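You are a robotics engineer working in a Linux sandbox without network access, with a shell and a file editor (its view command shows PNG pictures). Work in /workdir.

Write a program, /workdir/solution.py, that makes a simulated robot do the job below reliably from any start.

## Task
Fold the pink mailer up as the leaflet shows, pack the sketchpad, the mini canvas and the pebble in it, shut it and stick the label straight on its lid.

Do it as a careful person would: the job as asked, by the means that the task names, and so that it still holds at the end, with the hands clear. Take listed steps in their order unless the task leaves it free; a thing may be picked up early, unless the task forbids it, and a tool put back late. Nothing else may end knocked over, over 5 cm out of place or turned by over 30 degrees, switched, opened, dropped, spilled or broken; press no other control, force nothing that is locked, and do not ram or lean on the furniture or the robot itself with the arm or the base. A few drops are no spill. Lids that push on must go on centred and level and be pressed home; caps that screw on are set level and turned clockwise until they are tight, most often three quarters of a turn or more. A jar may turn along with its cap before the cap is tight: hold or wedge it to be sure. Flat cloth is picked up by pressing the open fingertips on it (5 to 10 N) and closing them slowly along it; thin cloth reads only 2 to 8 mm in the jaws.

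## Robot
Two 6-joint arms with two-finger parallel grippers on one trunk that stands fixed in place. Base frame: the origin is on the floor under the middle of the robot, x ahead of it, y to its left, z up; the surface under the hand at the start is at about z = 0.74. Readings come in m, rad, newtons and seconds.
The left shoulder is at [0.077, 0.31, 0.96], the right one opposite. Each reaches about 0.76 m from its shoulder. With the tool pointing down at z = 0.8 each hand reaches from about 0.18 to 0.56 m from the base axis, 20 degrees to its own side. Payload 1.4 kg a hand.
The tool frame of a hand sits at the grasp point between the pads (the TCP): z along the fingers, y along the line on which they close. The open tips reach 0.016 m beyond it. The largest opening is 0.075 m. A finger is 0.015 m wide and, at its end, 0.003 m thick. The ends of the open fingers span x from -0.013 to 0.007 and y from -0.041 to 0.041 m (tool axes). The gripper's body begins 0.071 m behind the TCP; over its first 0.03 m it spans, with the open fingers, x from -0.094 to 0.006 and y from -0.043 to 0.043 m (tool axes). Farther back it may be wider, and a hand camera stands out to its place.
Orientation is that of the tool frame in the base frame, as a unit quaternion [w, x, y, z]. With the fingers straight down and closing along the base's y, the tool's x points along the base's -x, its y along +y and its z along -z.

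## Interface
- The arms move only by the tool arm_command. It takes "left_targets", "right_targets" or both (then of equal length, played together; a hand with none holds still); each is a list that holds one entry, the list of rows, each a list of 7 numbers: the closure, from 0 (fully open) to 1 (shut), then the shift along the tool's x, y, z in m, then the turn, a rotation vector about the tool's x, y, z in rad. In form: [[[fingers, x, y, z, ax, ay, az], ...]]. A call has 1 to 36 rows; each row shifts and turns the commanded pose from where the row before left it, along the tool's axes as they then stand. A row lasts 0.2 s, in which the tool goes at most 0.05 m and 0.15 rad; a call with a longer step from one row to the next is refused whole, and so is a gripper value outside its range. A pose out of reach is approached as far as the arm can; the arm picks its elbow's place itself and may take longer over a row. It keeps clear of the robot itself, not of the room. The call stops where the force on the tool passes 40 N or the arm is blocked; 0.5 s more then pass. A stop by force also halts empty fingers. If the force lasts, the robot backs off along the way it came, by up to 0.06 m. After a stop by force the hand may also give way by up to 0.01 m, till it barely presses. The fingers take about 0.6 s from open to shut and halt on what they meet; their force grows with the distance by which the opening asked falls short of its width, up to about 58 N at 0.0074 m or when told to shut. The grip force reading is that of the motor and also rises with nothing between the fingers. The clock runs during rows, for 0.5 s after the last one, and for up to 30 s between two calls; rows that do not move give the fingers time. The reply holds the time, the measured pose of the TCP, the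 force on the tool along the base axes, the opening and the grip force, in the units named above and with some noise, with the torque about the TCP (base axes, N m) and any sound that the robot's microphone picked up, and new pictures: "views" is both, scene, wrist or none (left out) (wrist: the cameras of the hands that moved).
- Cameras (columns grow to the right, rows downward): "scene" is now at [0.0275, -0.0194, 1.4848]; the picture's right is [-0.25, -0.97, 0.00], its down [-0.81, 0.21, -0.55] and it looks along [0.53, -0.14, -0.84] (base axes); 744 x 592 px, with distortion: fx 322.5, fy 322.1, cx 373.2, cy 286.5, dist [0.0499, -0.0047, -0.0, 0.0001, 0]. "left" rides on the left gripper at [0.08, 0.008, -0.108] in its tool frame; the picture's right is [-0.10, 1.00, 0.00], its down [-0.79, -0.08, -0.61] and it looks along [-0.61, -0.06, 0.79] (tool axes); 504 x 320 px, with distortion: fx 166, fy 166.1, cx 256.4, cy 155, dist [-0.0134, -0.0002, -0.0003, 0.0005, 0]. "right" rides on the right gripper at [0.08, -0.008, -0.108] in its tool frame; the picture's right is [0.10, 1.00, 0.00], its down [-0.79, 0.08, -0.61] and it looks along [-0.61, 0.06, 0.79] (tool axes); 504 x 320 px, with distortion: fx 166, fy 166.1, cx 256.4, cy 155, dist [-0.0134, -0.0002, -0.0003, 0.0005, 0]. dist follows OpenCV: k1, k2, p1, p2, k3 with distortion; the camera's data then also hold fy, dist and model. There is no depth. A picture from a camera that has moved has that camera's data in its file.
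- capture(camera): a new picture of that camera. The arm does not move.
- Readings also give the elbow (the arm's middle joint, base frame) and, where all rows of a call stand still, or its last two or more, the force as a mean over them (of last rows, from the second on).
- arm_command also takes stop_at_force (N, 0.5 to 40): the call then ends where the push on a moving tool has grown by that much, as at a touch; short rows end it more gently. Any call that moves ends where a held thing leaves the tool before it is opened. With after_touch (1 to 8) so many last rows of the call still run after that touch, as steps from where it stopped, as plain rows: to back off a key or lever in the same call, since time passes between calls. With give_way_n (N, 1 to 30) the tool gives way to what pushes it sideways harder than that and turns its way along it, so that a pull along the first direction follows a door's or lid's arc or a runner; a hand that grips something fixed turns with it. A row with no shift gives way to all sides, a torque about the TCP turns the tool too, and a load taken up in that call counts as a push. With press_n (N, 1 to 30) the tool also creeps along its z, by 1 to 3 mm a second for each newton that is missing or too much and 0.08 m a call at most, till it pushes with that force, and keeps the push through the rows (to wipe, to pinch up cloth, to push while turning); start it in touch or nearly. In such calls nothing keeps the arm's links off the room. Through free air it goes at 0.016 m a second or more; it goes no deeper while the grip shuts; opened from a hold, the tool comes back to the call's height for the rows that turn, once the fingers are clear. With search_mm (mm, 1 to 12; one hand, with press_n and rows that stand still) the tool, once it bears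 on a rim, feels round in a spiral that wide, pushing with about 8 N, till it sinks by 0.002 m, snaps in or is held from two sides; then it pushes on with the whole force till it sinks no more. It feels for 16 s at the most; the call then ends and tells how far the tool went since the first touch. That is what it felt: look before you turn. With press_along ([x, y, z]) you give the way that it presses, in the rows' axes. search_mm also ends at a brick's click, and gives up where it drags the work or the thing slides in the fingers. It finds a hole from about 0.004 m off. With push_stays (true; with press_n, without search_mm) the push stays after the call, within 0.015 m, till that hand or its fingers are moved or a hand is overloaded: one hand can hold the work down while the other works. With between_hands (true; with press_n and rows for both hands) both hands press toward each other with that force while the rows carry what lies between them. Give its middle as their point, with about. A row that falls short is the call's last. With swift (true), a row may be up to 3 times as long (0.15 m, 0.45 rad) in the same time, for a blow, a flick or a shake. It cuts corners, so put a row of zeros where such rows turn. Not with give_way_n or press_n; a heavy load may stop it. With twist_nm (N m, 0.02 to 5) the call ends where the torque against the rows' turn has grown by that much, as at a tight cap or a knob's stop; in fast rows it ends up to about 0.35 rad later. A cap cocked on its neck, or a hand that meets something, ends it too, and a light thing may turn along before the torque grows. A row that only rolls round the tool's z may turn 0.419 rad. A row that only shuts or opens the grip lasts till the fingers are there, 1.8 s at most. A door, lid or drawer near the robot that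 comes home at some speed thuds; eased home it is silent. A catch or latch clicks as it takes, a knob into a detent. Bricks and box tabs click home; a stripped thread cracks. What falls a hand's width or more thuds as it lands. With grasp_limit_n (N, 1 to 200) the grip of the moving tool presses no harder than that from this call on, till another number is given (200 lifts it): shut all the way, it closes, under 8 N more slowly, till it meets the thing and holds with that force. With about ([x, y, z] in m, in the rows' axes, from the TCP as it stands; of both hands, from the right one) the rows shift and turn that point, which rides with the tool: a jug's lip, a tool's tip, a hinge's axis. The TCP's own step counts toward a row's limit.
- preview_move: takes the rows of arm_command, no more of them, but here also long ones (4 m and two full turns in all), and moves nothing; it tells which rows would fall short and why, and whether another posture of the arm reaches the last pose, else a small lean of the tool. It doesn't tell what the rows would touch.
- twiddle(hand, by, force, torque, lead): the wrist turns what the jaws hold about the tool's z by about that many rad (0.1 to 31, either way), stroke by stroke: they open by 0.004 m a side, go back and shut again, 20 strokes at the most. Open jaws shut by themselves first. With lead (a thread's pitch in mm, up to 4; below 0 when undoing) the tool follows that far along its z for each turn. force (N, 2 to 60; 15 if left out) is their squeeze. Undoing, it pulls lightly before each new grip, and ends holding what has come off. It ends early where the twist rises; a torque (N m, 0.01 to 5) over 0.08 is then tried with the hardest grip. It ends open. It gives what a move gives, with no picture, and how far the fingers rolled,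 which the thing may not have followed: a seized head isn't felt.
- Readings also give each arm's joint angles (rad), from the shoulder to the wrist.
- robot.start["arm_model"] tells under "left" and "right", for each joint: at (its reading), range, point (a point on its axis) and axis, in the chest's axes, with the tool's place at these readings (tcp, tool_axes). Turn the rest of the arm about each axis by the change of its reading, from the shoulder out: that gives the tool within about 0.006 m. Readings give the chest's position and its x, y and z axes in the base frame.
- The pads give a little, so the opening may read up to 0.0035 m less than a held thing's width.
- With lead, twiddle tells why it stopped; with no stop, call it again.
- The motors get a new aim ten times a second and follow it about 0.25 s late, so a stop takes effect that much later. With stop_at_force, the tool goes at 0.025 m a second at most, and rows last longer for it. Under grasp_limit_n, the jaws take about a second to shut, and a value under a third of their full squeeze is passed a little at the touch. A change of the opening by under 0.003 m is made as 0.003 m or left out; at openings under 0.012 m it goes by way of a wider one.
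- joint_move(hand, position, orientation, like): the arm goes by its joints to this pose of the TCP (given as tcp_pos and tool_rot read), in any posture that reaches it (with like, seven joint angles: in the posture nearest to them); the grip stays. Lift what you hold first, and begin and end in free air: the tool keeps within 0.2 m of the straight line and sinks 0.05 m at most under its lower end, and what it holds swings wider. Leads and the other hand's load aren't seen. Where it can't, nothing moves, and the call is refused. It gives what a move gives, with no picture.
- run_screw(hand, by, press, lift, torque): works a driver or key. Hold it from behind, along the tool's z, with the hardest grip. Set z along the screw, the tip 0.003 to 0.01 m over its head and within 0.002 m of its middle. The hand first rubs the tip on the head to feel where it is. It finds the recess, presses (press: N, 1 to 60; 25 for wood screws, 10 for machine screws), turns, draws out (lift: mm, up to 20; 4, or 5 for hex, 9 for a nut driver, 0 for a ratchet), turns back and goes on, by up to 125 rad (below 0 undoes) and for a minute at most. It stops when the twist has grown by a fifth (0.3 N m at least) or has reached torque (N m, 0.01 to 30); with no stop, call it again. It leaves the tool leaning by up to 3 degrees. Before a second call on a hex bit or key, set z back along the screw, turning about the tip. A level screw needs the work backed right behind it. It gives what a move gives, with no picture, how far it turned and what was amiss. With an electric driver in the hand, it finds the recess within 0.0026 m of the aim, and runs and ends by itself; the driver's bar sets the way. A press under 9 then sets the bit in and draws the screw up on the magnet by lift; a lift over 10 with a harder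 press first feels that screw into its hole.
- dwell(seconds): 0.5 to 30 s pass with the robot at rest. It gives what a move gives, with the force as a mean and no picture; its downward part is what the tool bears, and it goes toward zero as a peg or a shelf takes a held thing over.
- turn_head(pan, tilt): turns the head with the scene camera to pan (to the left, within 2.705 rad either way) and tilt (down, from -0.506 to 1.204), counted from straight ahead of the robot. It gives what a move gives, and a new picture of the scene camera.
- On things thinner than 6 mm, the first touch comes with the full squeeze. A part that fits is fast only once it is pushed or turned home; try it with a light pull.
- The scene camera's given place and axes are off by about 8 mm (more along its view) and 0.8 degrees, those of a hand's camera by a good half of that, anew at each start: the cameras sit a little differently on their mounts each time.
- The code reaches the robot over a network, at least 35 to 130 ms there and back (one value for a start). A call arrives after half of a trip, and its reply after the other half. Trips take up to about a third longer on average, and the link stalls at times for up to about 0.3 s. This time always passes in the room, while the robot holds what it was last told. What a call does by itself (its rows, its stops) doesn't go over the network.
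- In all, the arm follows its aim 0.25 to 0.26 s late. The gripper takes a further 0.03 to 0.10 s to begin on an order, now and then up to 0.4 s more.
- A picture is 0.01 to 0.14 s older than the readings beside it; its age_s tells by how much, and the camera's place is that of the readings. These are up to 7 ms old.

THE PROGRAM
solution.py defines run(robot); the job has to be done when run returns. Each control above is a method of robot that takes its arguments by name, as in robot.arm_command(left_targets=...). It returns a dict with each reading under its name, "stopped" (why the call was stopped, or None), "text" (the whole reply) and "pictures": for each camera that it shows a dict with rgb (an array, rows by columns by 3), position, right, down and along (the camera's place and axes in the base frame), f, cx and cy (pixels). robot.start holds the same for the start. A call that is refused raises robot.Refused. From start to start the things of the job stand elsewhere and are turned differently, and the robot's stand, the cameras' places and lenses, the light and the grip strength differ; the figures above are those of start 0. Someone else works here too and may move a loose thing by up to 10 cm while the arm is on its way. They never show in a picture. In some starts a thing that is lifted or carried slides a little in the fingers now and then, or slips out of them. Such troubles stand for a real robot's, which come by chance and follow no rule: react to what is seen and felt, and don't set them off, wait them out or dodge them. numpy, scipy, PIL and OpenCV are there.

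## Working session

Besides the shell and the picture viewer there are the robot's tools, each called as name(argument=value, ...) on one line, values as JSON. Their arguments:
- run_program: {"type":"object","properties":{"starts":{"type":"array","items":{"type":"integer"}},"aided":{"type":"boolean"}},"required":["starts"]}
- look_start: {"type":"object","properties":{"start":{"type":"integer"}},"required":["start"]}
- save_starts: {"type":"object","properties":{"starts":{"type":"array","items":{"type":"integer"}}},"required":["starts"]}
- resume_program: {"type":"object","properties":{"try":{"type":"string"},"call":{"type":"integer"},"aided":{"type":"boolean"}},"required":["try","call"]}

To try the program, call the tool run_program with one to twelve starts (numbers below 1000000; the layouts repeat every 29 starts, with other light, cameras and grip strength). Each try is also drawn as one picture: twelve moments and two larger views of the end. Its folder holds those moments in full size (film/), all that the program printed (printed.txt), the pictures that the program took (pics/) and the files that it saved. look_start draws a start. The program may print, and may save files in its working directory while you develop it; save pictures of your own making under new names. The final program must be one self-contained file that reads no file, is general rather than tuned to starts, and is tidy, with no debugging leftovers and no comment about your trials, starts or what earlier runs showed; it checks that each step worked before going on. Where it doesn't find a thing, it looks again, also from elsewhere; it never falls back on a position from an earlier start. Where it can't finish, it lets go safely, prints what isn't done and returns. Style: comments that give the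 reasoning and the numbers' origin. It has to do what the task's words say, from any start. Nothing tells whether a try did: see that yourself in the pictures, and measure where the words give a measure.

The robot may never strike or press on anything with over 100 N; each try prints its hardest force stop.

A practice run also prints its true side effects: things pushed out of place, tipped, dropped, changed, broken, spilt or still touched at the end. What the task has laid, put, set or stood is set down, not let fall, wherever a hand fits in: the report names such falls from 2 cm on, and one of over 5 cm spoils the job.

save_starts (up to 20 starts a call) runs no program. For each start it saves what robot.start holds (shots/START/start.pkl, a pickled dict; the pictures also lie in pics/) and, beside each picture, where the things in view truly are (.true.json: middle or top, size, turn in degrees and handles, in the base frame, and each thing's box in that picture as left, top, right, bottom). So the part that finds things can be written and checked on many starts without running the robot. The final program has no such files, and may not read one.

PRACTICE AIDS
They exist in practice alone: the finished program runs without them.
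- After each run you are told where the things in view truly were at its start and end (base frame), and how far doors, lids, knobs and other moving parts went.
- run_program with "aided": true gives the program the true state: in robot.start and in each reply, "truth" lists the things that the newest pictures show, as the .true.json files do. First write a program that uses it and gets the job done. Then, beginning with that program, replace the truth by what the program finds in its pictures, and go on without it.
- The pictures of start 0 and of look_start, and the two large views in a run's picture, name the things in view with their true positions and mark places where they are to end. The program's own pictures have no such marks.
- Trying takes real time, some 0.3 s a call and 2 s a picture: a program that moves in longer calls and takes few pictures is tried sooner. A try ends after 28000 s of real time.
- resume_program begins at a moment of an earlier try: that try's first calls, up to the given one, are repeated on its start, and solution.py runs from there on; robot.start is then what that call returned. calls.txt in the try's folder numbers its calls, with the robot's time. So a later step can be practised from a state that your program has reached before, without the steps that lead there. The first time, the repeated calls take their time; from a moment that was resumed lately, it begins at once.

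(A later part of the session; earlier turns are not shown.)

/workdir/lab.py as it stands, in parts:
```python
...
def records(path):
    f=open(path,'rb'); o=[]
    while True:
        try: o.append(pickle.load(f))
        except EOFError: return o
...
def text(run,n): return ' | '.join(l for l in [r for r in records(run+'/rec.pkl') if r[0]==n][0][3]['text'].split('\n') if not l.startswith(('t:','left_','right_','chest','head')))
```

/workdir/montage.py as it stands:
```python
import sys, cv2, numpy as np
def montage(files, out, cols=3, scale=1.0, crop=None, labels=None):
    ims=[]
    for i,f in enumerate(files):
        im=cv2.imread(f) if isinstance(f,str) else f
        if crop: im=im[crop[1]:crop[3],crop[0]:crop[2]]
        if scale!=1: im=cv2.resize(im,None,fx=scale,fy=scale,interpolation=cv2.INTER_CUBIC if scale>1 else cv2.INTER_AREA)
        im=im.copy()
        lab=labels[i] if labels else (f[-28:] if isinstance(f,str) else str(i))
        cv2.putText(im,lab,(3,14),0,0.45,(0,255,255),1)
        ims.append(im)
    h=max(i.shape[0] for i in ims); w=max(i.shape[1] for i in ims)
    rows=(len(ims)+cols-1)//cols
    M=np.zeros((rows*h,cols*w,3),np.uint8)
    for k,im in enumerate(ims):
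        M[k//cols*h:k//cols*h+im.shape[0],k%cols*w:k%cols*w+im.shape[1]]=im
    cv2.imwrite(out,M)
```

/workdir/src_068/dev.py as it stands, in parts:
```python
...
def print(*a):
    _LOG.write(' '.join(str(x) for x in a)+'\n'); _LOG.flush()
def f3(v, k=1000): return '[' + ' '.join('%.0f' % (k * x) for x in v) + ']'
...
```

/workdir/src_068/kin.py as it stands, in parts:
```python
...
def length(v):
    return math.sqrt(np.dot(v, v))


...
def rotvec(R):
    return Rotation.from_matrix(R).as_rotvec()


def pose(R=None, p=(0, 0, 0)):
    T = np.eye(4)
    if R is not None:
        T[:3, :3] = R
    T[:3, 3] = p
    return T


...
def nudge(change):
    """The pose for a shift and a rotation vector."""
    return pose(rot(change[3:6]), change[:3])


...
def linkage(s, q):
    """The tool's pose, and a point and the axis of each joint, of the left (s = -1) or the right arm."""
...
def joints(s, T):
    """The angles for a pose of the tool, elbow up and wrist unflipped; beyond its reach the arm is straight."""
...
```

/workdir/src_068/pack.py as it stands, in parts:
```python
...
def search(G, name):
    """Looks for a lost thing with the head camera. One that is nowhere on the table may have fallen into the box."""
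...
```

```bash
cd /workdir && cat src/desk.py; cat exp.py; cat ed.py lg.sh dryall.sh; nproc; free -g | head -2
```

```text
# ---------------------------------------------------------------------------------------------- the table's top

BOARD = .006                     # the grey board under the feeder and the three things
LIGHT, WARM = (0, 1, 0), (1, -.5, -.5)       # measures: weights for the logs of red, green and blue, whose differences don't depend on the light

# Each thing's size, and the contrasts that tell it: (measure, zone, zone with less of it, by about how much). The rim is
# the band inside its outline, the ring the band outside, and the heart its middle, where each of them bears a picture.
Kind = collections.namedtuple('Kind', 'width depth height round contrasts')
KINDS = {'sketchpad': Kind(.052, .073, .016, False, [(WARM, 'ring', 'rim', .3), (WARM, 'heart', 'rim', .55)]),
         'mini canvas': Kind(.05, .05, .016, False, [(LIGHT, 'rim', 'ring', .45), (WARM, 'heart', 'rim', .2), (LIGHT, 'rim', 'heart', .2)]),
         'pebble': Kind(.052, .052, .012, True, [(LIGHT, 'ring', 'rim', .2), (WARM, 'rim', 'ring', .11), (WARM, 'heart', 'rim', .14)]),
         'label': Kind(.06, .085, 0, False, [(LIGHT, 'rim', 'ring', .65), (LIGHT, 'heart', 'ring', .65)])}
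GOODS = ('sketchpad', 'mini canvas', 'pebble')
LABEL_HEIGHT = .081              # on its feeder


def block(width, depth, low, high, centre=(0, 0), step=.012):
    """Points on an upright block's top and sides."""
    outline = rectangle(width, depth) + centre
    sides = [np.c_[around(outline, step), np.full(len(around(outline, step)), z)] for z in np.arange(low, high, 2 * step)]
    return np.vstack([spread_over(outline, step) + high * UP, *sides])


# In the label's frame, whose Y points into the feeder: the feeder's body and the lip over which the label stands out.
FEEDER = np.vstack([block(.12, .11, -.075, -.002, (0, .045)), block(.1, .009, -.004, -.002, (0, -.014))])


class Desk:
    """The table's outline, and what stands on it besides the mailer, as clouds of points to keep clear of."""

    def __init__(self):
        self.outline, self.board, self.things, self.clouds, self.points = None, None, {}, {}, np.zeros((0, 3))

    def heed(self, but=()):
        self.points = np.vstack([np.zeros((0, 3))] + [cloud for name, cloud in self.clouds.items() if name not in but])

    def put(self, name, cloud):
        self.clouds = {**self.clouds, name: np.reshape(cloud, (-1, 3))}
        self.heed()

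    def note(self, name, top):
        """Takes in the pose of a thing's top."""
        kind = KINDS[name]
        self.things = {**self.things, name: top}
        if name == 'label':
            self.put('feeder', apply(top, FEEDER))
        self.put(name, apply(top, block(kind.width, kind.depth, -kind.height, 0, step=.008)))

    def forget(self, name):
        self.things = {key: top for key, top in self.things.items() if key != name}
        self.put(name, [])

    def margin(self, point):
        """How far a point lies within the table's outline."""
        return cv2.pointPolygonTest(self.outline, (float(point[0]), float(point[1])), True)

    def level(self, point):
        on_board = self.board is None or (abs(apply(inv(self.board), point)[:2]) < (.08, .18)).all()
        return TABLE + BOARD * on_board


def zones(kind, turn, cell=.003, band=.007):
    """Kernels that take the mean over each zone of a thing that is turned by so many degrees."""
    grid = square_grid(math.hypot(kind.width, kind.depth) / 2 + 2 * band, cell)
    radius, (x, y) = np.linalg.norm(grid, axis=2), np.moveaxis(abs(grid @ spin(turn)[:2, :2]), 2, 0)
    depth = kind.width / 2 - radius if kind.round else np.minimum(kind.width / 2 - x, kind.depth / 2 - y)
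    masks = {'rim': band / 2 - abs(depth - band / 2), 'ring': band / 2 - abs(depth + band / 2), 'heart': .017 - radius}
    masks = {zone: np.clip(mask / cell + .5, 0, 1).astype(np.float32) for zone, mask in masks.items()}
    return {zone: mask / mask.sum() for zone, mask in masks.items()}


def match(view, kind, frame, reach, turn):
    """The pose in the frame's XY plane, within that reach and turn of the frame, where a thing's contrasts are strongest.

    Also returns the weakest of them there, as a share of its usual size.
    """
    grid, uv = view.chart(frame, reach + .07, .003)
    logs = np.log(view.sample(view.rgb, uv) + 10)
    allowed = (np.linalg.norm(grid, axis=2) <= reach) & view.holds(uv)
    best = -np.inf, frame, 0
    for angle in [0] if kind.round else np.arange(-turn, turn + 1, 7.5):
        kernel = zones(kind, angle)
        shares = np.array([cv2.filter2D(logs @ np.float32(measure), -1, kernel[more] - kernel[less]) / usual
                           for measure, more, less, usual in kind.contrasts])
        score = np.where(allowed, shares.min(axis=0) + .3 * shares[0], -np.inf)
        at = np.unravel_index(score.argmax(), score.shape)
        if score[at] > best[0]:
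            best = score[at], frame @ pose(spin(angle), [*grid[at], 0]), shares.min(axis=0)[at]
    return best[1:]


def refine(view, kind, top, rise=1e-6, tilt=1e-6):
    """Lays the outline of a thing's top on its edges. Its known size also tells its height and tilt, within those spreads."""
    outline = [polar(kind.width / 2, a) for a in range(0, 360, 10)] if kind.round else rectangle(kind.width, kind.depth)
    corners = np.pad(around(np.array(outline), .003), ((0, 0), (0, 1)))
    along = np.roll(corners, -1, axis=0) - corners
    place = corners + along / 2
    # Where a side of the thing shows, the edge of its top is no border against what lies around.
    keep = (cross(along.T, UP).T * (apply(inv(top), view.pose[:3, 3]) - place)).sum(axis=1) * kind.height <= 0
    place, along = place[keep], along[keep]

    def image(change, step=0):
        return view.pixels(apply(inv(view.pose) @ top @ nudge(change), place + step))

    measure, more, *_ = kind.contrasts[0]
    picture, still = view.rgb @ np.float32(measure) * (1 if more == 'rim' else -1), np.zeros(6)
    change, _ = snap(view, picture, image, -normals(image(still, along) - image(still)),
                     np.array([.01, .01, rise, tilt, tilt, 1e-6 if kind.round else .15]), (5, 4, 3, 2, 2))
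    return top @ nudge(change)


def find(view, name, frame, reach, turn=90, **spreads):
    """The pose of a thing's top, within that reach and turn of the frame and about in its plane; None if it isn't there."""
    top, share = match(view, KINDS[name], frame, reach, turn)
    top = refine(view, KINDS[name], top, **spreads)
    trace_find(view, name, top, share)  #dev
    return top if share > .45 else None


def table_chart(view, cell=.005):
    """The grid over all of the table that is within the arms' reach, and where its points show in the picture."""
    middle = np.array([.5, -.1])
    grid, uv = view.chart(pose(p=[*middle, TABLE]), .8, cell)
    return grid + middle, uv


def shadow(view, box, frame, cell):
    """The mailer's silhouette as the camera sees it against the table: polygons of points, in cells from its origin."""
    eye = view.pose[:3, 3]
    for T, outline in zip(frame @ panel_poses(box.angle.values()), OUTLINES):
        P = outline @ T[:3, :2].T + T[:3, 3]
        yield ((eye + (P - eye) * ((TABLE - eye[2]) / (P[:, 2:] - eye[2])) - frame[:3, 3])[:, :2] / cell)


def locate(G, view, turn):
    """Searches the whole table for the mailer, turned by up to so many degrees from its last heading."""
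    grid, uv = table_chart(view)
    hue, (x, y, yaw) = view.sample(view.hue, uv), G.box.place
    evidence = (np.where(hue > PINK, 1, np.where(hue < GREEN, -1, -.3)) * view.holds(uv)).astype(np.float32)
    results = []
    for heading in yaw + np.arange(-turn, turn + 1, 4):
        kernel = np.zeros((129, 129), np.float32)
        for polygon in shadow(view, G.box, on_table(x, y, heading), .005):
            cv2.fillPoly(kernel, [np.round(16 * (polygon + 64)).astype(np.int32)], 1, shift=4)
        # The card has to fill its silhouette, and also end there.
        score = cv2.filter2D(evidence, -1, 2 * kernel - cv2.dilate(kernel, np.ones((7, 7))), borderType=cv2.BORDER_CONSTANT)
        at = np.unravel_index(score.argmax(), score.shape)
        results.append((score[at], *grid[at], heading))
    G.box.place = np.array(max(results)[1:])
    G.doubt[30:, 30:] += np.diag([.015, .015, 4]) ** 2


def chart_table(G, view):
    """Takes the table's outline from its green, and all else within that outline for something to keep clear of."""
    grid, uv = table_chart(view)
    rgb, hue = view.sample(view.rgb, uv), view.sample(view.hue, uv)
    logs = np.log(rgb + 10)
    tint = logs[..., (0, 2)] - logs[..., 1:2]
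    greenish = (hue < GREEN) & (tint[..., 0] < 0) & view.holds(uv)
    green = greenish & (np.linalg.norm(tint - np.median(tint[greenish], axis=0), axis=2) < .17)

    def opened(mask, size):
        return cv2.morphologyEx(mask.astype(np.uint8), cv2.MORPH_OPEN, np.ones((size, size), np.uint8)) > 0

    def grown(mask, size):
        return cv2.dilate(mask.astype(np.uint8), np.ones((size, size), np.uint8)) > 0

    hull = cv2.convexHull(np.argwhere(opened(green, 5))[:, ::-1].astype(np.int32))[:, 0]
    G.desk.outline = grid[hull[:, 1], hull[:, 0]].astype(np.float32)
    table, card = np.zeros((2, *green.shape), np.uint8)
    cv2.fillConvexPoly(table, hull, 1)
    for polygon in shadow(view, G.box, G.box.frame, .005):
        cv2.fillPoly(card, [np.round(polygon + (G.box.place[:2] - grid[0, 0]) / .005).astype(np.int32)], 1)
    taken = opened(~green & ~grown(card, 7) & ~grown(table == 0, 7), 3)
    # The leaflet is the one large, pale thing, and it stands tall. Cloth and the like lie no higher than 5 cm.
    pale = rgb[..., 0] > 1.45 * np.median(rgb[green][:, 0])
    leaflet = taken & grown(opened(grown(pale & taken, 11), 27), 5) & (grid[..., 0] > G.desk.outline[:, 0].min() + .35)
    board = taken & ~leaflet & (np.linalg.norm(grid - G.desk.board[:2, 3], axis=2) < .32)
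    sparse = np.zeros_like(green)
    sparse[::3, ::3] = True
    for name, mask, heights in [('leaflet', leaflet, np.arange(0, .3, .04)), ('board', board, [BOARD]),
                                ('clutter', taken & ~leaflet & ~board, [0, .05])]:
        rim = mask & grown(~mask, 7) & sparse & (grid[..., 0] < .8)
        G.desk.put(name, [(*p, TABLE + z) for p in grid[rim] for z in heights])
    trace_chart(G, rgb, grid)  #dev


def find_on_table(G, view, name):
    """Searches the whole table for a thing; the label is told from its mirror image by the goods, which lie before it."""
    height = LABEL_HEIGHT if name == 'label' else BOARD + KINDS[name].height
    near, reach = (G.desk.board[:2, 3], .36) if G.desk.board is not None else ((.48, .08), .45)
    top = find(view, name, pose(p=[*near, TABLE + height]), reach)
    if top is not None and name == 'label':
        if apply(inv(top), np.median([G.desk.things[n][:3, 3] for n in GOODS], axis=0))[1] > 0:
            top = top @ pose(spin(180))
    if top is not None:
        G.desk.note(name, top)
    return top is not None


def overview(G, arm, x, y, lean):
    G.jump(arm, way(pose(p=[x, y, TABLE]), [0, 0, .19], (-1, 0, 0), (0, lean), wait=1))
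    sight(G, arm, .001)


def find_mailer(G, turn):
    """Finds the mailer with the head camera, the arms aside; if it doesn't show, the head looks elsewhere."""
    for arm in G.arms:
        G.park(arm)
    if FAKE: return fake_survey(G)  #dev
    for towards in (G.box.place, (.45, -.35), (.45, .05), (.3, -.15)):
        picture = take_picture(G, None, towards)
        locate(G, picture[0], turn)
        if sight(G, None, .001, G.box.loose, G.box.guesses, picture):
            return
    raise Trouble('the mailer is not to be seen')


def survey(G):
    """Finds the mailer, shows it to both hands, which ties their cameras to the head's, and charts the table."""
    find_mailer(G, 180)
    x, y, _ = G.box.place
    for arm in G.arms:
        G.do(overview, [(arm, x - dx, y - arm.s * dy, lean * -arm.s) for dy in (.05, .15, .25, .35) for dx in (0, .06)
                        for lean in (0, 25)])
    G.park(G.right)
    if FAKE: return  #dev
    for towards in ((.5, -.05), (.45, .2), (.35, 0)):
        view, *_ = take_picture(G, None, towards)
        if all(find_on_table(G, view, name) for name in KINDS):
            G.desk.board = G.desk.things['label'] @ pose(p=[0, -.069, 0])
            return chart_table(G, view)
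    raise Trouble('the label and the three things are not all to be seen')

def tell(G, txt, arm):
    G.robot.capture(camera=arm.side); t=true_angles(G); s=-1 if arm is G.left else 1
    m=G.robot.tr['pink mailer']
    print(txt,*['%s=%.1f'%(short(n),t[n]) for n in (('outer',s),('top',s),('inner',s),'front','back') if n in G.robot.fresh],'dm'+f3((true_place(G)-G.box.place)*[1,1,.001]),'z%.0f'%(m['centre'][2]*1000),G.heard)

def run(robot):
    G, tries, lost = Rig(robot), collections.Counter(), survey
    G, tries, lost = begin(G, tries, lost)
    L,R=G.arms; G.heard=''
    W=at_side(G.box,-1,-.015,-28)
    def g(Z,gap,lean=0,force=0,**k):
        d=polar(gap/2,lean); c=np.array([.0034,Z])
        return W(c+d,c-d,force,share=.5,**k)
    G.move(L,g(.085,.03),g(.028,.03,speed=.08),g(.028,.0098,grip=0,wait=3),squeeze=HARD); tell(G,'squeezed',L)
    G.move(L,g(.026,.0098,0,18,grip=0,wait=1),squeeze=12); tell(G,'12 N',L)
    G.move(L,g(.024,.0098,0,18,grip=0,wait=2),squeeze=8); tell(G,'8 N',L)
    G.move(L,g(.024,.0098,0,4,grip=0),squeeze=8); tell(G,'eased',L)
    G.move(L,g(.02,.022,wait=1),squeeze=HARD); tell(G,'open',L)
    G.move(L,g(.085,.022)); tell(G,'up',L)
    def ridge(Z,force=0,**k): return W([.008,Z],[.005,Z],force,share=.5,**k)
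    G.move(L,ridge(.082,wait=1)); G.move(L,ridge(.069,speed=.03)); G.move(L,ridge(.068,10,wait=1)); tell(G,'10 N',L)
    G.move(L,ridge(.067,20,wait=1)); tell(G,'20 N',L)
    G.move(L,ridge(.069),ridge(.09)); tell(G,'off',L)
def sub(f,*pairs):
    f='/workdir/src/%s.py'%f; s=open(f).read()
    for a,b in zip(pairs[::2],pairs[1::2]):
        assert a in s,(f,a); s=s.replace(a,b)
    open(f,'w').write(s)
def cut(f,a,b,new):
    f='/workdir/src/%s.py'%f; s=open(f).read(); i=s.index(a); j=s.index(b,i) if b else len(s)
    open(f,'w').write(s[:i]+new+s[j:])
#!/bin/bash
# lg.sh [N]: the newest run's log without the per-move lines; lg.sh A B: per-move lines of calls A..B
cd /workdir; r=${R:-$(ls -d runs/*|tail -1)}
if [ $# = 2 ]; then awk -v a=$1 -v b=$2 '/^ \./{n=substr($1,2)+0} n>=a&&n<=b' $r/log.txt | cut -c1-${W:-130}
else grep -v '^ \.' $r/log.txt | cut -c1-${W:-150} | tail -n ${1:-200}; fi
#!/bin/bash
# dryall.sh [starts]: dry runs, one line each
cd /workdir; S=${@:-$(seq 0 19)}
echo $S | tr ' ' '\n' | xargs -P2 -I{} sh -c 'OMP_NUM_THREADS=1 OPENBLAS_NUM_THREADS=1 timeout 500 python3 dry.py {}'
for i in $S; do echo "$i: $(grep '^==' dry/$i/log.txt | tail -1 | cut -d'|' -f2 | cut -d'[' -f1) drags $(grep -c '^> drag\|^> carry' dry/$i/log.txt) routes $(grep -c ^ROUTE dry/$i/log.txt) minease $(grep -o 'ease [0-9.]* .*' dry/$i/log.txt | sort | head -1 | cut -c6-) | $(grep -v '^ \.\|^>\|^==\|^ROUTE' dry/$i/log.txt | tail -2 | tr '\n' ';' | cut -c1-130)"; done
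2
               total        used        free      shared  buff/cache   available
Mem:               3           0           3           0           0           3
```

```bash
cd /workdir && ls runs | tail -12 && R=runs/069_start9 W=150 ./lg.sh 28; grep -n "blocked" -B6 runs/069_start9/log.txt | cut -c1-200 | head -30; for s in 8 9; do python3 - <<E
from lab import *
for r in records('runs/069_start$s/rec.pkl'):
    if r[3].get('stopped'): print($s, r[0], r[3]['stopped'][:150])
E
done
```

```text
068_start7
068_start8
068_start9
069_start13
069_start16
069_start5
069_start7
069_start8
069_start9
070_start5
071_start5
072_start5
look229 r  181/54 dm[-35 -10 -2] d[-0 1 -0] back=44(45) Rfe=84(60) Rbe=88(89)
stroke Rfe=60 back=92 dm[35 11 3] 
> hold_ear L -1 -38 
look237 l  179/52 dm[-34 -7 -3] d[1 3 0] front=37 back=91(92) lid=-1 Lbe=85(86) Lo=12 Rfe=84(60)
> capture R 1 3 
look242 r  160/37 dm[-36 -5 -3] d[1 -2 2] front=35(36) back=91(92) Lo=12(22) Rfe=84(60) Rbe=87
one Lo=22 Rfe=47 dm[36 5 3] 
> roll_side L -1 -31 44 ease 0.47 the other arm 
look248 l BAD 47/77 dm[-36 -5 -6] d[-3 -4 -1] front=90(38) back=90 Lo=12(22) Lt=48(45) Li=15(18) Rfe=84(37)
locking the left side: the mailer is not as it was thought to be
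== looking round | call 248 t 641 real 832 [428 -205 -127]
look254 s  415/32 dm[-33 -8 -2] d[1 2 0] base=0 front=37(38) back=43 Lfe=89 Lbe=85 Lo=21 Lt=48 Li=15 Lw=-1 Rfe=84(45) Rbe=87(89) Ro=1(0) Rt=-1(-0) Ri=
> overview R 0.381 -0.328 -20 
look256 r  268/38 dm[-34 -6 -2] d[-0 1 -0] Rfe=84(45)
look257 r  269/40 dm[-34 -6 -2] d[0 0 0] base=0 front=37(38) back=44(45) Lfe=89 Lbe=86 Lo=21 Lt=47 Li=14 Lw=-2 Rfe=84(45) Rbe=86(89) Ro=0(0) Rt=-1(-0)
== locking the left side | call 257 t 662 real 850 [430 -206 -123]
> bring_there (0.43 -0.206 -123) ease 0.40 the mailer 
> hold_base L -0.015 -0.025 (-12 -33) 
> raise_wall R 1 1 18 -42 1 
look262 r  182/36 dm[-34 -10 -2] d[-0 -4 -0] back=45(45) Rfe=84(45) Rbe=86(89)
stroke Rbe=91 Rfe=45 back=91 dm[35 9 3] 
> hold_ear L -1 -38 
look270 l  192/55 dm[-34 -9 -2] d[1 0 1] front=38 back=92 lid=-2 Lbe=86(86) Lo=23 Rfe=84(45)
> capture R 1 3 ease 0.82 the mailer 
look275 r  169/39 dm[-36 -6 -3] d[2 -1 2] front=37(38) back=92(92) Rfe=84(45) Rbe=87
one Rfe=45 dm[36 6 3] 
locking the left side: the finger has slipped off the front ear
== looking round | call 277 t 730 real 923 [433 -211 -121]
198- .162 r [92 17 35] e [2 -6 -2] [-1 -0 -1] F [2 -3 10] g2.3/51 
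199-stroke back=90 dm[32 7 2] 
200-> hold_ear L -1 -43 
201- .164 l [-95 -25 90] e [-3 -1 1] [-0 0 0] F [0 -2 0] g31.7/0 
202-look165 l  173/76 dm[-31 -5 -2] d[1 2 0] front=36 back=89 lid=2 Lbe=86(87) Lo=26(27)
203- .166 l [-88 26 41] e [3 3 2] [0 -0 -0] F [0 -3 0] g2.0/50 
204: .167 l [-89 28 41] e [0 0 0] [0 0 0] F [-0 0 0] g2.0/51 stops so far: 1 stopped in row 4 (left hand): the arm was blocked; the commanded pose is now the measured one
205:locking the left side: stopped in row 4 (left hand): the arm was blocked; the commanded pose is now the measured one
8 51 stopped in row 13 (right hand): the arm was blocked (hand on something outside); the commanded pose is now the measured one
8 270 stopped in row 4 (left hand): the arm was blocked; the commanded pose is now the measured one
9 167 stopped in row 4 (left hand): the arm was blocked; the commanded pose is now the measured one
```

```bash
cd /workdir && R=runs/069_start8 W=170 ./lg.sh 44 53; echo; R=runs/069_start8 W=170 ./lg.sh 265 270; python3 - <<E
from lab import *
for run,n,s in (('069_start9',167,-1),('069_start8',270,-1),('069_start8',51,1)):
    rec={r[0]:r for r in records('runs/%s/rec.pkl'%run)}
    side='left' if s<0 else 'right'
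    rows=np.array(rec[n][2][side+'_targets'][0]); print(run,n,len(rows)); 
    q=np.delete(rec[n-1][3][side+'_joint angles'],2); T=linkage(s,q).tool; T0=T.copy(); print('q',q)
    for r in rows[:14]:
        T=T@nudge(r[1:]); print(f3(T[:3,3]-T0[:3,3]),'%.2f'%length(rotvec(T0[:3,:3].T@T[:3,:3])),joints(s,T)-q) if s<0 else None
    print('after',np.delete(rec[n][3][side+'_joint angles'],2)-q)
E
```

```text
 .45 r [44 83 80] e [-1 -2 -2] [-0 -0 0] F [-0 -0 -0] g75.0/0 
look46 r  210/44 dm[-0 -6 -1] d[-2 -3 -0] Rbe=86(86)
== creasing the blank | call 46 t 124 real 154 [435 -149 -111]
> raise_ear R -1 1 -24 ease 0.65 out of reach 
 .47 r [-82 85 84] e [-1 -0 2] [0 0 0] F [0 1 1] g75.0/0 
look48 r  227/30 dm[-3 -4 -1] d[-3 2 0] Lbe=0(0)
 .49 r [-111 82 1] e [-7 -3 -4] [-1 2 -0] F [-1 1 16] g55.3/3 
 .50 r [-92 84 0] e [-5 -1 -6] [-0 1 -0] F [-1 2 17] g51.2/12 
 .51 r [-103 85 36] e [0 0 0] [0 0 0] F [0 -0 -0] g43.0/0 stops so far: 1 stopped in row 13 (right hand): the arm was blocked (hand on something outside); the commanded p
creasing the blank: stopped in row 13 (right hand): the arm was blocked (hand on something outside); the commanded pose is now the measured one
== looking round | call 51 t 139 real 166 [432 -147 -111]
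 .52 r [-63 62 48] e [1 -2 -10] [-1 -2 -1] F [-1 1 -1] g62.9/0 stops so far: 1
 .53 r [389 -68 242] e [-3 -1 12] [-1 -2 -1] F [-1 -0 -0] g62.9/0 stops so far: 1
look55 s  480/6 dm[-3 -4 -1] d[-3 -3 1] Lbe=27
> overview R 0.382 -0.268 -20 

 .265 r [91 16 29] e [0 -2 -3] [-1 0 0] F [-2 1 3] g2.1/53 stops so far: 1
stroke Rbe=89 back=90 dm[5 5 0] 
> hold_ear L -1 -33 
 .267 l [-89 -15 100] e [1 -0 4] [0 -0 0] F [0 -1 -0] g32.0/0 stops so far: 1
look268 l  146/48 dm[-6 -7 -1] d[-1 -2 -0] front=53 back=91 lid=-1 Lbe=91 Lo=47(47)
 .269 l [-133 34 57] e [-42 11 20] [3 7 1] F [-5 -4 4] g3.1/53 stops so far: 1
 .270 l [-140 37 57] e [0 0 0] [0 0 0] F [-1 -1 2] g2.2/53 stops so far: 2 stopped in row 4 (left hand): the arm was blocked; the commanded pose is now the measured one
locking the left side: stopped in row 4 (left hand): the arm was blocked; the commanded pose is now the measured one
== looking round | call 270 t 660 real 830 [405 -95 -140]
069_start9 167 4
q [0.8  1.05 1.13 0.19 1.64 0.15]
[-12 14 -18] 0.05 [ 0.   -0.01  0.08 -0.01  0.01 -0.  ]
[-26 28 -42] 0.11 [ 0.   -0.01  0.13 -0.02  0.01 -0.01]
[-41 43 -66] 0.18 [ 0.    0.    0.19 -0.01  0.01 -0.01]
[-50 52 -78] 0.21 [ 0.    0.    0.24 -0.03  0.01 -0.02]
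after [ 0.   -0.05  0.17 -0.21  0.01 -0.01]
069_start8 270 4
q [ 0.62  0.88  1.35  0.26  1.55 -0.26]
[-13 9 -13] 0.05 [-0.   -0.01  0.05  0.01 -0.01  0.01]
[-23 21 -31] 0.10 [-0.01  0.01  0.08  0.02 -0.01  0.01]
[-34 33 -48] 0.16 [-0.02  0.02  0.1   0.03 -0.    0.01]
[-46 45 -65] 0.22 [-0.02  0.04  0.13  0.05 -0.    0.01]
after [ 0.   -0.02  0.09 -0.13  0.02 -0.07]
069_start8 51 13
q [0.5  1.19 0.86 0.82 1.87 0.83]
after [-0.29 -0.31  1.15 -1.64 -0.79  0.24]
```

```bash
cd /workdir && cat > an8.py <<'E'
from lab import *
out=[]
for run in sorted(glob.glob('runs/06[6-9]*')):
    try: recs=records(run+'/rec.pkl')
    except Exception as e: continue
    if 'left_joint angles' not in recs[0][3] or recs[0][3].get('t',0)>1: continue
    q={};T={}
    for side,s in(('left',-1),('right',1)):
        q[side]=np.delete(recs[0][3][side+'_joint angles'],2); T[side]=linkage(s,q[side]).tool
    for n,name,k,r in recs[1:]:
        for side,s in(('left',-1),('right',1)):
            if side+'_joint angles' not in r: continue
            qn=np.delete(r[side+'_joint angles'],2)
            if name=='joint_move' and k['hand']==side:
                w,x,y,z=k['orientation']; T[side]=pose(Rotation.from_quat([x,y,z,w]).as_matrix(),k['position'])
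            if name=='arm_command' and side+'_targets' in k:
                rows=np.array(k[side+'_targets'][0]); m=re.search(r'row (\d+)',r['stopped'] or '')
                if m: rows=rows[:int(m[1])]
                for row in rows: T[side]=T[side]@nudge(row[1:])
                M=linkage(s,qn).tool; dq=joints(s,T[side])-qn
                out.append((run[5:],n,side,'blocked' in (r['stopped'] or ''),length(T[side][:3,3]-M[:3,3]),length(rotvec(T[side][:3,:3].T@M[:3,:3])),dq))
            if r.get('stopped'): T[side]=linkage(s,qn).tool
ok=[o for o in out if not o[3]]
for o in sorted(ok,key=lambda o:-o[4])[:6]+sorted(ok,key=lambda o:-abs(o[6]).max())[:5]: print(o[:4],'%.3f %.2f'%o[4:6],o[6])
print()
for o in out:
    if o[3]: print(o[:4],'%.3f %.2f'%o[4:6],o[6])
E
python3 an8.py
```

```text
('067_start4', 198, 'left', False) 0.145 0.37 [-0.    0.13  0.09  0.14 -0.04 -0.01]
('067_start4', 135, 'left', False) 0.139 0.08 [-0.07 -0.58  0.75 -0.28 -0.06 -0.06]
('067_start4', 137, 'left', False) 0.136 0.07 [-0.39  0.31 -0.32  0.04 -0.07 -0.39]
('067_start13', 165, 'left', False) 0.132 0.35 [-0.01  0.13  0.08  0.15  0.01 -0.02]
('068_start13', 253, 'left', False) 0.131 0.35 [ 0.    0.13  0.06  0.16  0.01 -0.02]
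('068_start13', 219, 'left', False) 0.131 0.36 [-0.01  0.14  0.04  0.17  0.01 -0.02]
('067_start4', 134, 'left', False) 0.131 0.07 [-0.08 -0.54  0.81 -0.37 -0.07 -0.06]
('067_start4', 135, 'left', False) 0.139 0.08 [-0.07 -0.58  0.75 -0.28 -0.06 -0.06]
('067_start16', 196, 'left', False) 0.106 0.01 [-0.09  0.14 -0.58  0.44  0.01 -0.1 ]
('067_start7', 160, 'left', False) 0.096 0.01 [-0.1   0.09 -0.47  0.39  0.   -0.1 ]
('067_start7', 217, 'left', False) 0.081 0.06 [-0.04  0.09 -0.44  0.35 -0.06 -0.04]

('067_start16', 253, 'left', True) 0.147 0.40 [-0.    0.14  0.07  0.18 -0.02 -0.01]
('067_start16', 272, 'left', True) 0.134 0.35 [ 0.    0.13  0.07  0.14  0.02 -0.01]
('067_start4', 50, 'right', True) 0.128 0.40 [-0.01  0.1   0.06  0.26  0.1  -0.05]
('067_start4', 230, 'left', True) 0.153 0.40 [ 0.    0.14  0.09  0.16 -0.06 -0.02]
('067_start4', 320, 'left', True) 0.154 0.40 [ 0.    0.14  0.09  0.16 -0.06 -0.02]
('068_start8', 25, 'right', True) 0.160 0.50 [-0.01  0.1   0.06  0.33  0.02 -0.05]
('068_start8', 68, 'right', True) 0.151 0.47 [-0.01  0.11  0.07  0.31  0.05 -0.05]
('068_start8', 80, 'right', True) 0.149 0.48 [ 0.    0.11  0.05  0.32  0.08 -0.04]
('068_start8', 92, 'right', True) 0.139 0.43 [ 0.01  0.11  0.06  0.27  0.06 -0.03]
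('068_start9', 36, 'right', True) 0.140 0.46 [ 0.01  0.12  0.07  0.26  0.   -0.04]
('068_start9', 47, 'right', True) 0.143 0.48 [ 0.01  0.12  0.08  0.27 -0.01 -0.04]
('069_start8', 51, 'right', True) 0.115 0.37 [-0.01  0.09  0.04  0.25  0.06 -0.05]
('069_start8', 270, 'left', True) 0.127 0.41 [ 0.03  0.08  0.06  0.22 -0.1   0.15]
('069_start9', 167, 'left', True) 0.113 0.32 [ 0.    0.07  0.08  0.18  0.01 -0.  ]
```

```bash
cd /workdir && cat >> an8.py <<'E'
print()
ok=[o for o in ok if o[5]>.15]
for j in (1,3,4):
    for o in sorted(ok,key=lambda o:-abs(o[6][j]))[:7]: print(o[:4],'%.3f %.2f'%o[4:6],o[6])
    print()
E
python3 an8.py | tail -25; R=runs/069_start9 W=170 ./lg.sh 158 167;  python3 - <<E
from lab import *
print(text('runs/069_start9',167))
E
```

```text
('069_start16', 207, 'left', False) 0.043 0.18 [ 0.01  0.34 -0.37  0.22 -0.   -0.01]
('068_start9', 25, 'right', False) 0.073 0.17 [ 0.01  0.16 -0.09  0.04 -0.16  0.12]
('068_start13', 219, 'left', False) 0.131 0.36 [-0.01  0.14  0.04  0.17  0.01 -0.02]
('068_start13', 172, 'left', False) 0.129 0.35 [-0.    0.13  0.06  0.15  0.03 -0.02]
('068_start13', 290, 'left', False) 0.130 0.34 [-0.    0.13  0.06  0.15 -0.   -0.02]
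('067_start13', 248, 'left', False) 0.130 0.35 [-0.    0.13  0.06  0.15  0.03 -0.02]
('068_start13', 253, 'left', False) 0.131 0.35 [ 0.    0.13  0.06  0.16  0.01 -0.02]

('068_start9', 26, 'right', False) 0.081 0.43 [ 0.01  0.05  0.02  0.36  0.01 -0.  ]
('068_start8', 56, 'right', False) 0.084 0.28 [ 0.01  0.1  -0.06 -0.26 -0.03  0.1 ]
('068_start16', 87, 'right', False) 0.050 0.19 [ 0.    0.04  0.02 -0.25  0.02 -0.01]
('068_start16', 90, 'right', False) 0.047 0.18 [ 0.    0.03  0.02 -0.24  0.02 -0.02]
('068_start16', 91, 'right', False) 0.059 0.28 [ 0.01  0.03  0.   -0.24  0.12 -0.05]
('068_start8', 53, 'right', False) 0.074 0.26 [ 0.01  0.07 -0.04 -0.23 -0.04  0.09]
('069_start16', 40, 'right', False) 0.050 0.17 [ 0.01  0.05  0.03 -0.23 -0.06  0.02]

('068_start13', 53, 'right', False) 0.021 0.29 [-0.11 -0.03 -0.    0.03 -0.3  -0.04]
('069_start13', 46, 'right', False) 0.052 0.23 [ 0.01  0.04  0.01 -0.03 -0.23  0.07]
('069_start16', 205, 'left', False) 0.055 0.18 [-0.11 -0.03 -0.14  0.18 -0.22 -0.01]
('066_start13', 45, 'right', False) 0.051 0.22 [ 0.01  0.05  0.   -0.02 -0.22  0.08]
('068_start13', 46, 'right', False) 0.051 0.22 [ 0.01  0.05  0.01 -0.04 -0.21  0.07]
('067_start13', 45, 'right', False) 0.051 0.22 [ 0.01  0.05  0.   -0.03 -0.21  0.08]
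('068_start13', 33, 'right', False) 0.075 0.22 [ 0.01  0.08  0.03 -0.03 -0.21  0.08]

 .159 r [90 74 47] e [-1 -3 -1] [-0 0 -0] F [2 -1 -1] g2.3/51 
 .160 l [-17 -24 97] e [-2 1 3] [0 -0 -0] F [0 2 -0] g0.0/40 
 .161 l [-419 -577 230] e [1 3 0] [0 -0 -0] F [-1 0 0] g0.0/39 
 .162 r [92 17 35] e [2 -6 -2] [-1 -0 -1] F [2 -3 10] g2.3/51 
stroke back=90 dm[32 7 2] 
> hold_ear L -1 -43 
 .164 l [-95 -25 90] e [-3 -1 1] [-0 0 0] F [0 -2 0] g31.7/0 
look165 l  173/76 dm[-31 -5 -2] d[1 2 0] front=36 back=89 lid=2 Lbe=86(87) Lo=26(27)
 .166 l [-88 26 41] e [3 3 2] [0 -0 -0] F [0 -3 0] g2.0/50 
 .167 l [-89 28 41] e [0 0 0] [0 0 0] F [-0 0 0] g2.0/51 stops so far: 1 stopped in row 4 (left hand): the arm was blocked; the commanded pose is now the measured one
locking the left side: stopped in row 4 (left hand): the arm was blocked; the commanded pose is now the measured one
== looking round | call 167 t 422 real 581 [401 -203 -130]
left joints allow a turn about the tool's z of: [2.269, -1.92] | stops so far: 1 | stopped in row 4 (left hand): the arm was blocked; the commanded pose is now the measured one
```

```bash
cd /workdir && R=runs/072_start5 W=200 ./lg.sh 190 230; grep -h "heard" runs/069*/log.txt runs/07*/log.txt | cut -c1-200 | head; for s in 7 5 13 16; do echo; grep -A14 '^> roll_side' runs/069_start$s/log.txt | head -16 | cut -c1-150; done
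```

```text
 .196 l [-87 -16 28] e [3 -1 0] [-0 -0 -1] F [-1 0 2] g8.6/54 
squeezed Lo=90.0 Lt=69.8 Li=110.3 front=91.3 dm[-2 -1 0] z741 
 .198 l [-91 -23 7] e [-1 -8 -19] [-2 1 0] F [0 3 12] g9.4/10 heard: click, click
12 N Lo=90.0 Lt=83.1 Li=97.3 front=91.2 dm[-2 -1 0] z741 heard: click, click
 .200 l [-89 -23 6] e [0 -8 -18] [-2 0 0] F [0 3 10] g9.4/9 
8 N Lo=90.0 Lt=83.1 Li=97.3 front=91.2 dm[-2 -1 0] z741 heard: click, click
 .202 l [-89 -19 11] e [1 -4 -13] [-1 -0 0] F [-0 1 -2] g9.4/9 
eased Lo=89.7 Lt=83.1 Li=97.3 front=91.2 dm[-2 -1 0] z742 heard: click, click
 .204 l [-88 -19 10] e [1 -4 -10] [-1 -0 -0] F [-0 0 0] g22.2/0 
open Lo=89.6 Lt=82.9 Li=96.4 front=91.2 dm[-2 -1 0] z742 heard: click, click
 .206 l [-91 -14 86] e [-1 1 1] [-0 0 0] F [-0 -1 -0] g22.2/0 
up Lo=89.6 Lt=82.9 Li=96.4 dm[-2 -1 0] z742 heard: click, click
 .208 l [-88 -14 83] e [-2 1 1] [-0 0 -0] F [0 2 1] g2.3/0 
 .209 l [-86 -15 71] e [0 0 2] [-0 0 0] F [-0 -2 1] g2.3/0 
 .210 l [-88 -17 67] e [-1 -2 -1] [-1 0 0] F [-0 -1 12] g2.3/0 
10 N Lo=89.6 Lt=83.4 Li=95.9 dm[-2 -1 0] z741 heard: click, click
 .212 l [-88 -19 65] e [-1 -4 -2] [-1 0 -0] F [0 0 21] g2.3/0 
20 N Lo=90.0 Lt=88.5 Li=92.0 dm[-2 -1 0] z741 heard: click, click
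 .214 l [-85 -17 85] e [2 -2 -5] [-1 -0 -0] F [-0 2 -1] g2.3/0 
off Lo=89.6 Lt=87.4 Li=91.9 dm[-2 -1 0] z741 heard: click, click
 .215 l [-79 -17 47] e [10 -2 -5] [-0 -6 0] F [-2 -2 9] g11.3/54 heard: click, click
lean -18 Lo=90.4 Lt=80.4 Li=100.0 front=83.3 back=83.3 dm[-9 -7 -1] z741 heard: click, click
open Lo=89.7 Lt=74.2 Li=104.9 front=86.1 back=86.0 dm[-9 -8 -1] z741 heard: click, click
 .213 l [-85 -16 40] e [5 -1 -4] [-0 -4 1] F [-2 1 6] g10.9/30 heard: click, click
lean -12 Lo=90.4 Lt=79.5 Li=100.8 front=83.3 back=83.4 dm[-4 -4 -1] z742 heard: click, click
lean -20 Lo=90.4 Lt=80.1 Li=100.3 front=83.5 back=83.5 dm[-8 -7 -1] z741 heard: click, click
open Lo=89.6 Lt=79.9 Li=99.4 front=86.1 back=86.0 dm[-7 -7 0] z741 heard: click, click
off Lo=89.6 Lt=79.9 Li=99.4 front=86.1 back=86.0 dm[-7 -7 0] z741 heard: click, click
 .198 l [-91 -23 7] e [-1 -8 -19] [-2 1 0] F [0 3 12] g9.4/10 heard: click, click
12 N Lo=90.0 Lt=83.1 Li=97.3 front=91.2 dm[-2 -1 0] z741 heard: click, click

> roll_side L -1 -31 44 ease 0.19 the other arm 
 .176 l [-94 -29 111] e [-2 -1 -1] [0 -0 -0] F [-1 1 -0] g31.7/0 
 .177 l [-173 -16 87] e [0 -1 2] [0 0 -0] F [0 -1 1] g39.7/0 
look178 l  191/36 dm[-5 5 1] d[-3 -1 1] front=92(92) back=89 Lo=24(24) Lt=45(47) Li=12(11) Rfe=86(94)
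 .179 l [-139 -18 66] e [-1 -3 -6] [-1 -0 0] F [-1 0 -1] g40.1/0 
rest Lo=47 Rfe=94 dm[5 -5 -1] 
 .181 l [-92 -12 26] e [0 3 10] [1 -1 -0] F [2 -4 6] g8.4/56 
shut Li=112 Lo=90 Lt=68 Rfe=93 dm[5 -6 -2] 
 .183 l [-100 -14 122] e [-1 1 3] [1 0 -0] F [0 -1 -0] g40.3/0 
look184 l BAD 118/97 dm[-5 -4 -1] d[5 2 -0] Lo=90(50) Lt=90(50) Li=90(62)
locking the left side: the mailer is not as it was thought to be
== looking round | call 184 t 456 real 632 [377 -71 -134]
 .185 l [-108 -39 169] e [-1 1 5] [1 0 -0] F [-0 1 0] g60.2/0 
 .186 r [97 1 141] e [-1 2 -0] [0 0 -0] F [0 -1 -1] g75.0/0 
 .187 l [-303 -495 232] e [-1 0 2] [-0 -0 -0] F [-1 -0 -0] g60.2/0 
--

> roll_side L -1 -25 36 ease 0.95 the other arm 
 .179 l [-92 -26 112] e [0 2 1] [0 -0 -0] F [-1 1 -0] g32.0/0 
 .180 l [-171 -16 85] e [2 -1 0] [-0 -0 -0] F [1 0 -0] g40.2/0 
look181 l  194/51 dm[1 -1 -1] d[3 -3 -1] front=94(92) back=88 Lo=24(23) Lt=50(54) Li=16(12)
 .182 l [-135 -20 62] e [3 -5 -10] [-1 -0 -0] F [0 1 -1] g40.2/0 
rest Li=12 Lo=50 Lt=54 Rfe=93 dm[-1 1 1] 
 .184 l [-92 -10 30] e [1 5 14] [1 -1 -0] F [1 -3 6] g8.6/54 
shut Li=110 Lo=90 Lt=70 Rfe=93 dm[0 -0 -0] 
 .186 l [-99 -14 117] e [-0 1 -2] [0 -0 -0] F [0 1 0] g39.4/0 
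look187 l  190/25 dm[1 1 -0] d[2 1 -0] Lo=49(49) Lt=61(56) Li=51(60)
> roll_side L -1 -31 44 
 .188 l [-174 -14 85] e [-1 1 -0] [-0 0 0] F [2 -2 -0] g39.4/0 
look189 l  182/32 dm[2 -0 -0] d[1 -1 -0] front=94(92) back=86 Lo=51(49) Lt=61(56) Li=51(60)
 .190 l [-136 -19 65] e [2 -4 -7] [-1 -0 0] F [-1 1 -1] g40.2/0 
rest Li=59 Lt=55 Rfe=92 dm[-2 0 0] 
 .192 l [-92 -14 18] e [1 1 2] [0 -0 -0] F [-0 -2 2] g8.6/53 

> roll_side L -1 -31 36 ease 0.08 the other arm 
 .192 l [-93 -35 107] e [-0 -1 -0] [-0 -0 0] F [0 2 -0] g31.9/0 
 .193 l [-174 -15 88] e [-1 -0 3] [0 -0 0] F [0 -0 0] g40.1/0 
look194 l  232/42 dm[2 3 1] d[-3 1 1] front=92(92) back=83 Lo=19(19) Lt=49(54) Li=17(12) Rfe=89(96)
 .195 l [-139 -15 68] e [-0 -0 -4] [-0 0 0] F [-0 0 -0] g39.9/0 
rest Lo=42 Lt=55 Rfe=96 dm[-2 -3 -1] 
 .197 l [-91 -9 31] e [2 6 15] [1 -1 -0] F [1 0 5] g8.4/57 
shut Li=112 Lo=90 Lt=68 Rfe=96 dm[-1 -5 -2] 
 .199 l [-98 -14 124] e [0 1 6] [1 0 -0] F [0 -2 -1] g40.5/0 
look200 l  186/42 dm[4 3 2] d[2 3 2] Lo=49(49) Lt=61(52) Li=52(62)
> roll_side L -1 -31 44 ease 0.07 the other arm 
 .201 l [-175 -15 86] e [-2 -0 1] [0 0 0] F [0 0 0] g40.5/0 
look202 l  200/31 dm[2 2 2] d[-2 -1 -0] front=92(92) back=83 Lo=50(49) Lt=61(52) Li=51(62)
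 .203 l [-138 -17 68] e [0 -2 -4] [-0 0 0] F [0 1 -1] g40.5/0 
rest Li=62 Lt=52 Rfe=95 dm[-2 -2 -2] 
 .205 l [-93 -19 17] e [0 -4 1] [-1 -0 0] F [-0 1 3] g8.4/56 

> roll_side L -1 -31 36 ease 0.47 the other arm 
 .197 l [-91 -37 106] e [1 -3 -1] [-0 -0 -0] F [1 0 0] g31.5/0 
 .198 l [-173 -16 87] e [-0 -1 2] [0 0 -0] F [1 -2 1] g39.5/0 
look199 l  146/49 dm[4 3 1] d[-3 -1 1] front=93(92) back=88 Lo=26(26) Lt=48(50) Li=15(14) Rfe=85(93)
 .200 l [-139 -16 67] e [-1 -1 -5] [-0 0 -0] F [1 -0 0] g39.5/0 
rest Lo=46 Rfe=94 dm[-4 -3 -1] 
 .202 l [-95 -10 25] e [-3 5 9] [1 -1 0] F [-1 1 4] g8.4/52 
shut Li=104 Lo=90 Lt=76 Rfe=91 dm[-1 -2 -1] 
 .204 l [-88 -13 71] e [0 0 0] [0 0 0] F [-1 0 -1] g19.4/0 
locking the left side: out of reach
== looking round | call 204 t 495 real 665 [374 -185 -138]
 .205 l [-86 -38 121] e [1 1 7] [1 0 -0] F [-1 2 -0] g39.5/0 
 .206 r [91 -0 142] e [-2 0 1] [0 0 0] F [-0 1 0] g74.9/0 
 .207 l [-341 -598 230] e [2 1 0] [1 0 -0] F [-1 0 1] g39.5/0 
 .209 r [312 131 236] e [2 -1 6] [1 -0 0] F [0 -0 -0] g74.9/0 
```

```bash
cd /workdir && for f in runs/069*/log.txt runs/068*/log.txt; do grep -B1 '^one' $f | paste - - - | cut -c1-170; done
```

```text
 .189 r [91 -34 62] e [-0 -1 1] [-0 0 0] F [1 -2 13] g66.1/0 	one Li=12 Lt=54 Rfe=96 dm[-6 -3 -1] 	
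 .194 r [94 -33 61] e [3 -0 -0] [-0 -0 0] F [1 -1 8] g66.1/0 	one Rfe=93 dm[-7 -4 0] 	
 .176 r [94 -34 60] e [3 -1 -2] [-0 -0 -0] F [0 -3 9] g65.5/1 	one Lbe=92 Li=12 Lt=54 Rfe=93 dm[3 -2 0] 	
 .173 r [94 -34 61] e [3 -2 -1] [-1 -1 -0] F [1 -1 10] g66.1/0 	one Lo=21 Rfe=95 dm[1 -6 -0] 	--
 .235 r [93 -34 61] e [1 -1 -1] [-1 -0 -0] F [1 -1 8] g66.1/0 	one Li=53 Lt=41 Rfe=92 dm[0 -6 -0] 	
 .191 r [97 -33 60] e [6 0 -2] [-0 -1 0] F [1 -1 6] g66.2/0 stops so far: 1	one Lbe=91 Li=11 Lt=57 Rfe=94 dm[5 3 1] 	
 .203 r [103 -51 61] e [12 -18 -1] [-4 -3 -0] F [0 -4 9] g66.0/0 stops so far: 1	one Rfe=80 dm[34 5 3] 	--
 .243 r [101 -56 60] e [9 -23 -1] [-5 -2 -0] F [0 -4 10] g66.3/2 stops so far: 1	one Lo=22 Rfe=47 dm[36 5 3] 	--
 .276 r [100 -45 50] e [9 -13 -12] [-3 -2 0] F [0 -2 0] g66.0/0 stops so far: 1	one Rfe=45 dm[36 6 3] 	
 .198 r [99 -35 61] e [5 -2 -1] [-0 -1 -0] F [2 -1 10] g65.9/0 stops so far: 1, the hardest at 40 N	one Lbe=90 Lo=8 dm[-5 -3 -1] 	--
 .235 r [94 -42 63] e [2 -9 1] [-2 -1 -0] F [1 -1 10] g66.3/1 stops so far: 1, the hardest at 40 N	one Lbe=88 Lfe=72 Rbe=74 Rfe=67 dm[-7 -1 -0] 	--
 .269 r [101 -75 50] e [10 -42 -12] [-9 -2 -1] F [1 -2 5] g65.5/2 stops so far: 1, the hardest at 40 N	one Lbe=83 Lfe=71 Rbe=74 Rfe=52 front=41 dm[4 -10 5] 	--
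 .307 r [86 -23 57] e [-5 10 -5] [2 1 0] F [0 -0 1] g66.1/0 stops so far: 1, the hardest at 40 N	one Lbe=89 Lfe=71 Rfe=61 dm[-6 -5 -1] 	
 .233 r [98 -35 62] e [5 -2 -0] [-1 -1 0] F [1 -2 9] g66.1/0 	one Lbe=89 Lt=53 Rfe=62 dm[-7 -3 -0] 	--
 .281 r [93 -37 61] e [2 -4 -1] [-1 -0 -0] F [-0 -0 8] g65.4/0 	one Lbe=87 Lfe=72 Li=16 Lo=14 Lt=60 Rbe=73 Rfe=67 dm[-6 -5 0] 	--
 .321 r [95 -39 61] e [4 -6 -0] [-1 -1 0] F [1 -1 11] g65.7/0 	one Lbe=87 Lfe=71 Li=16 Lt=59 Rbe=73 Rfe=69 dm[-6 -7 0] 	
 .173 r [102 -36 60] e [9 -3 -1] [-1 -1 0] F [2 -2 8] g65.9/0 	one Lbe=90 Lo=11 dm[2 2 1] 	
 .167 r [97 -35 60] e [3 -2 -2] [-1 -1 0] F [2 -1 8] g65.7/0 	one Lbe=90 Lo=12 Rfe=88 dm[3 -5 -1] 	--
 .213 r [99 -42 48] e [8 -9 -13] [-2 -2 0] F [0 -3 2] g65.5/0 	one Lfe=73 Lo=28 Rbe=73 Rfe=58 dm[1 -7 -1] 	--
 .242 r [99 -42 48] e [8 -10 -13] [-2 -2 0] F [1 -2 1] g65.9/0 	one Lfe=73 Rfe=57 dm[1 -4 -1] 	--
 .271 r [100 -44 49] e [9 -11 -12] [-2 -2 -0] F [1 -2 1] g66.1/0 	one Lfe=73 Rbe=73 Rfe=56 dm[1 -7 -0] 	--
 .300 r [99 -45 48] e [8 -12 -13] [-3 -1 0] F [0 -1 2] g66.1/0 	one Lfe=73 Rfe=56 dm[2 -7 -0] 	
```

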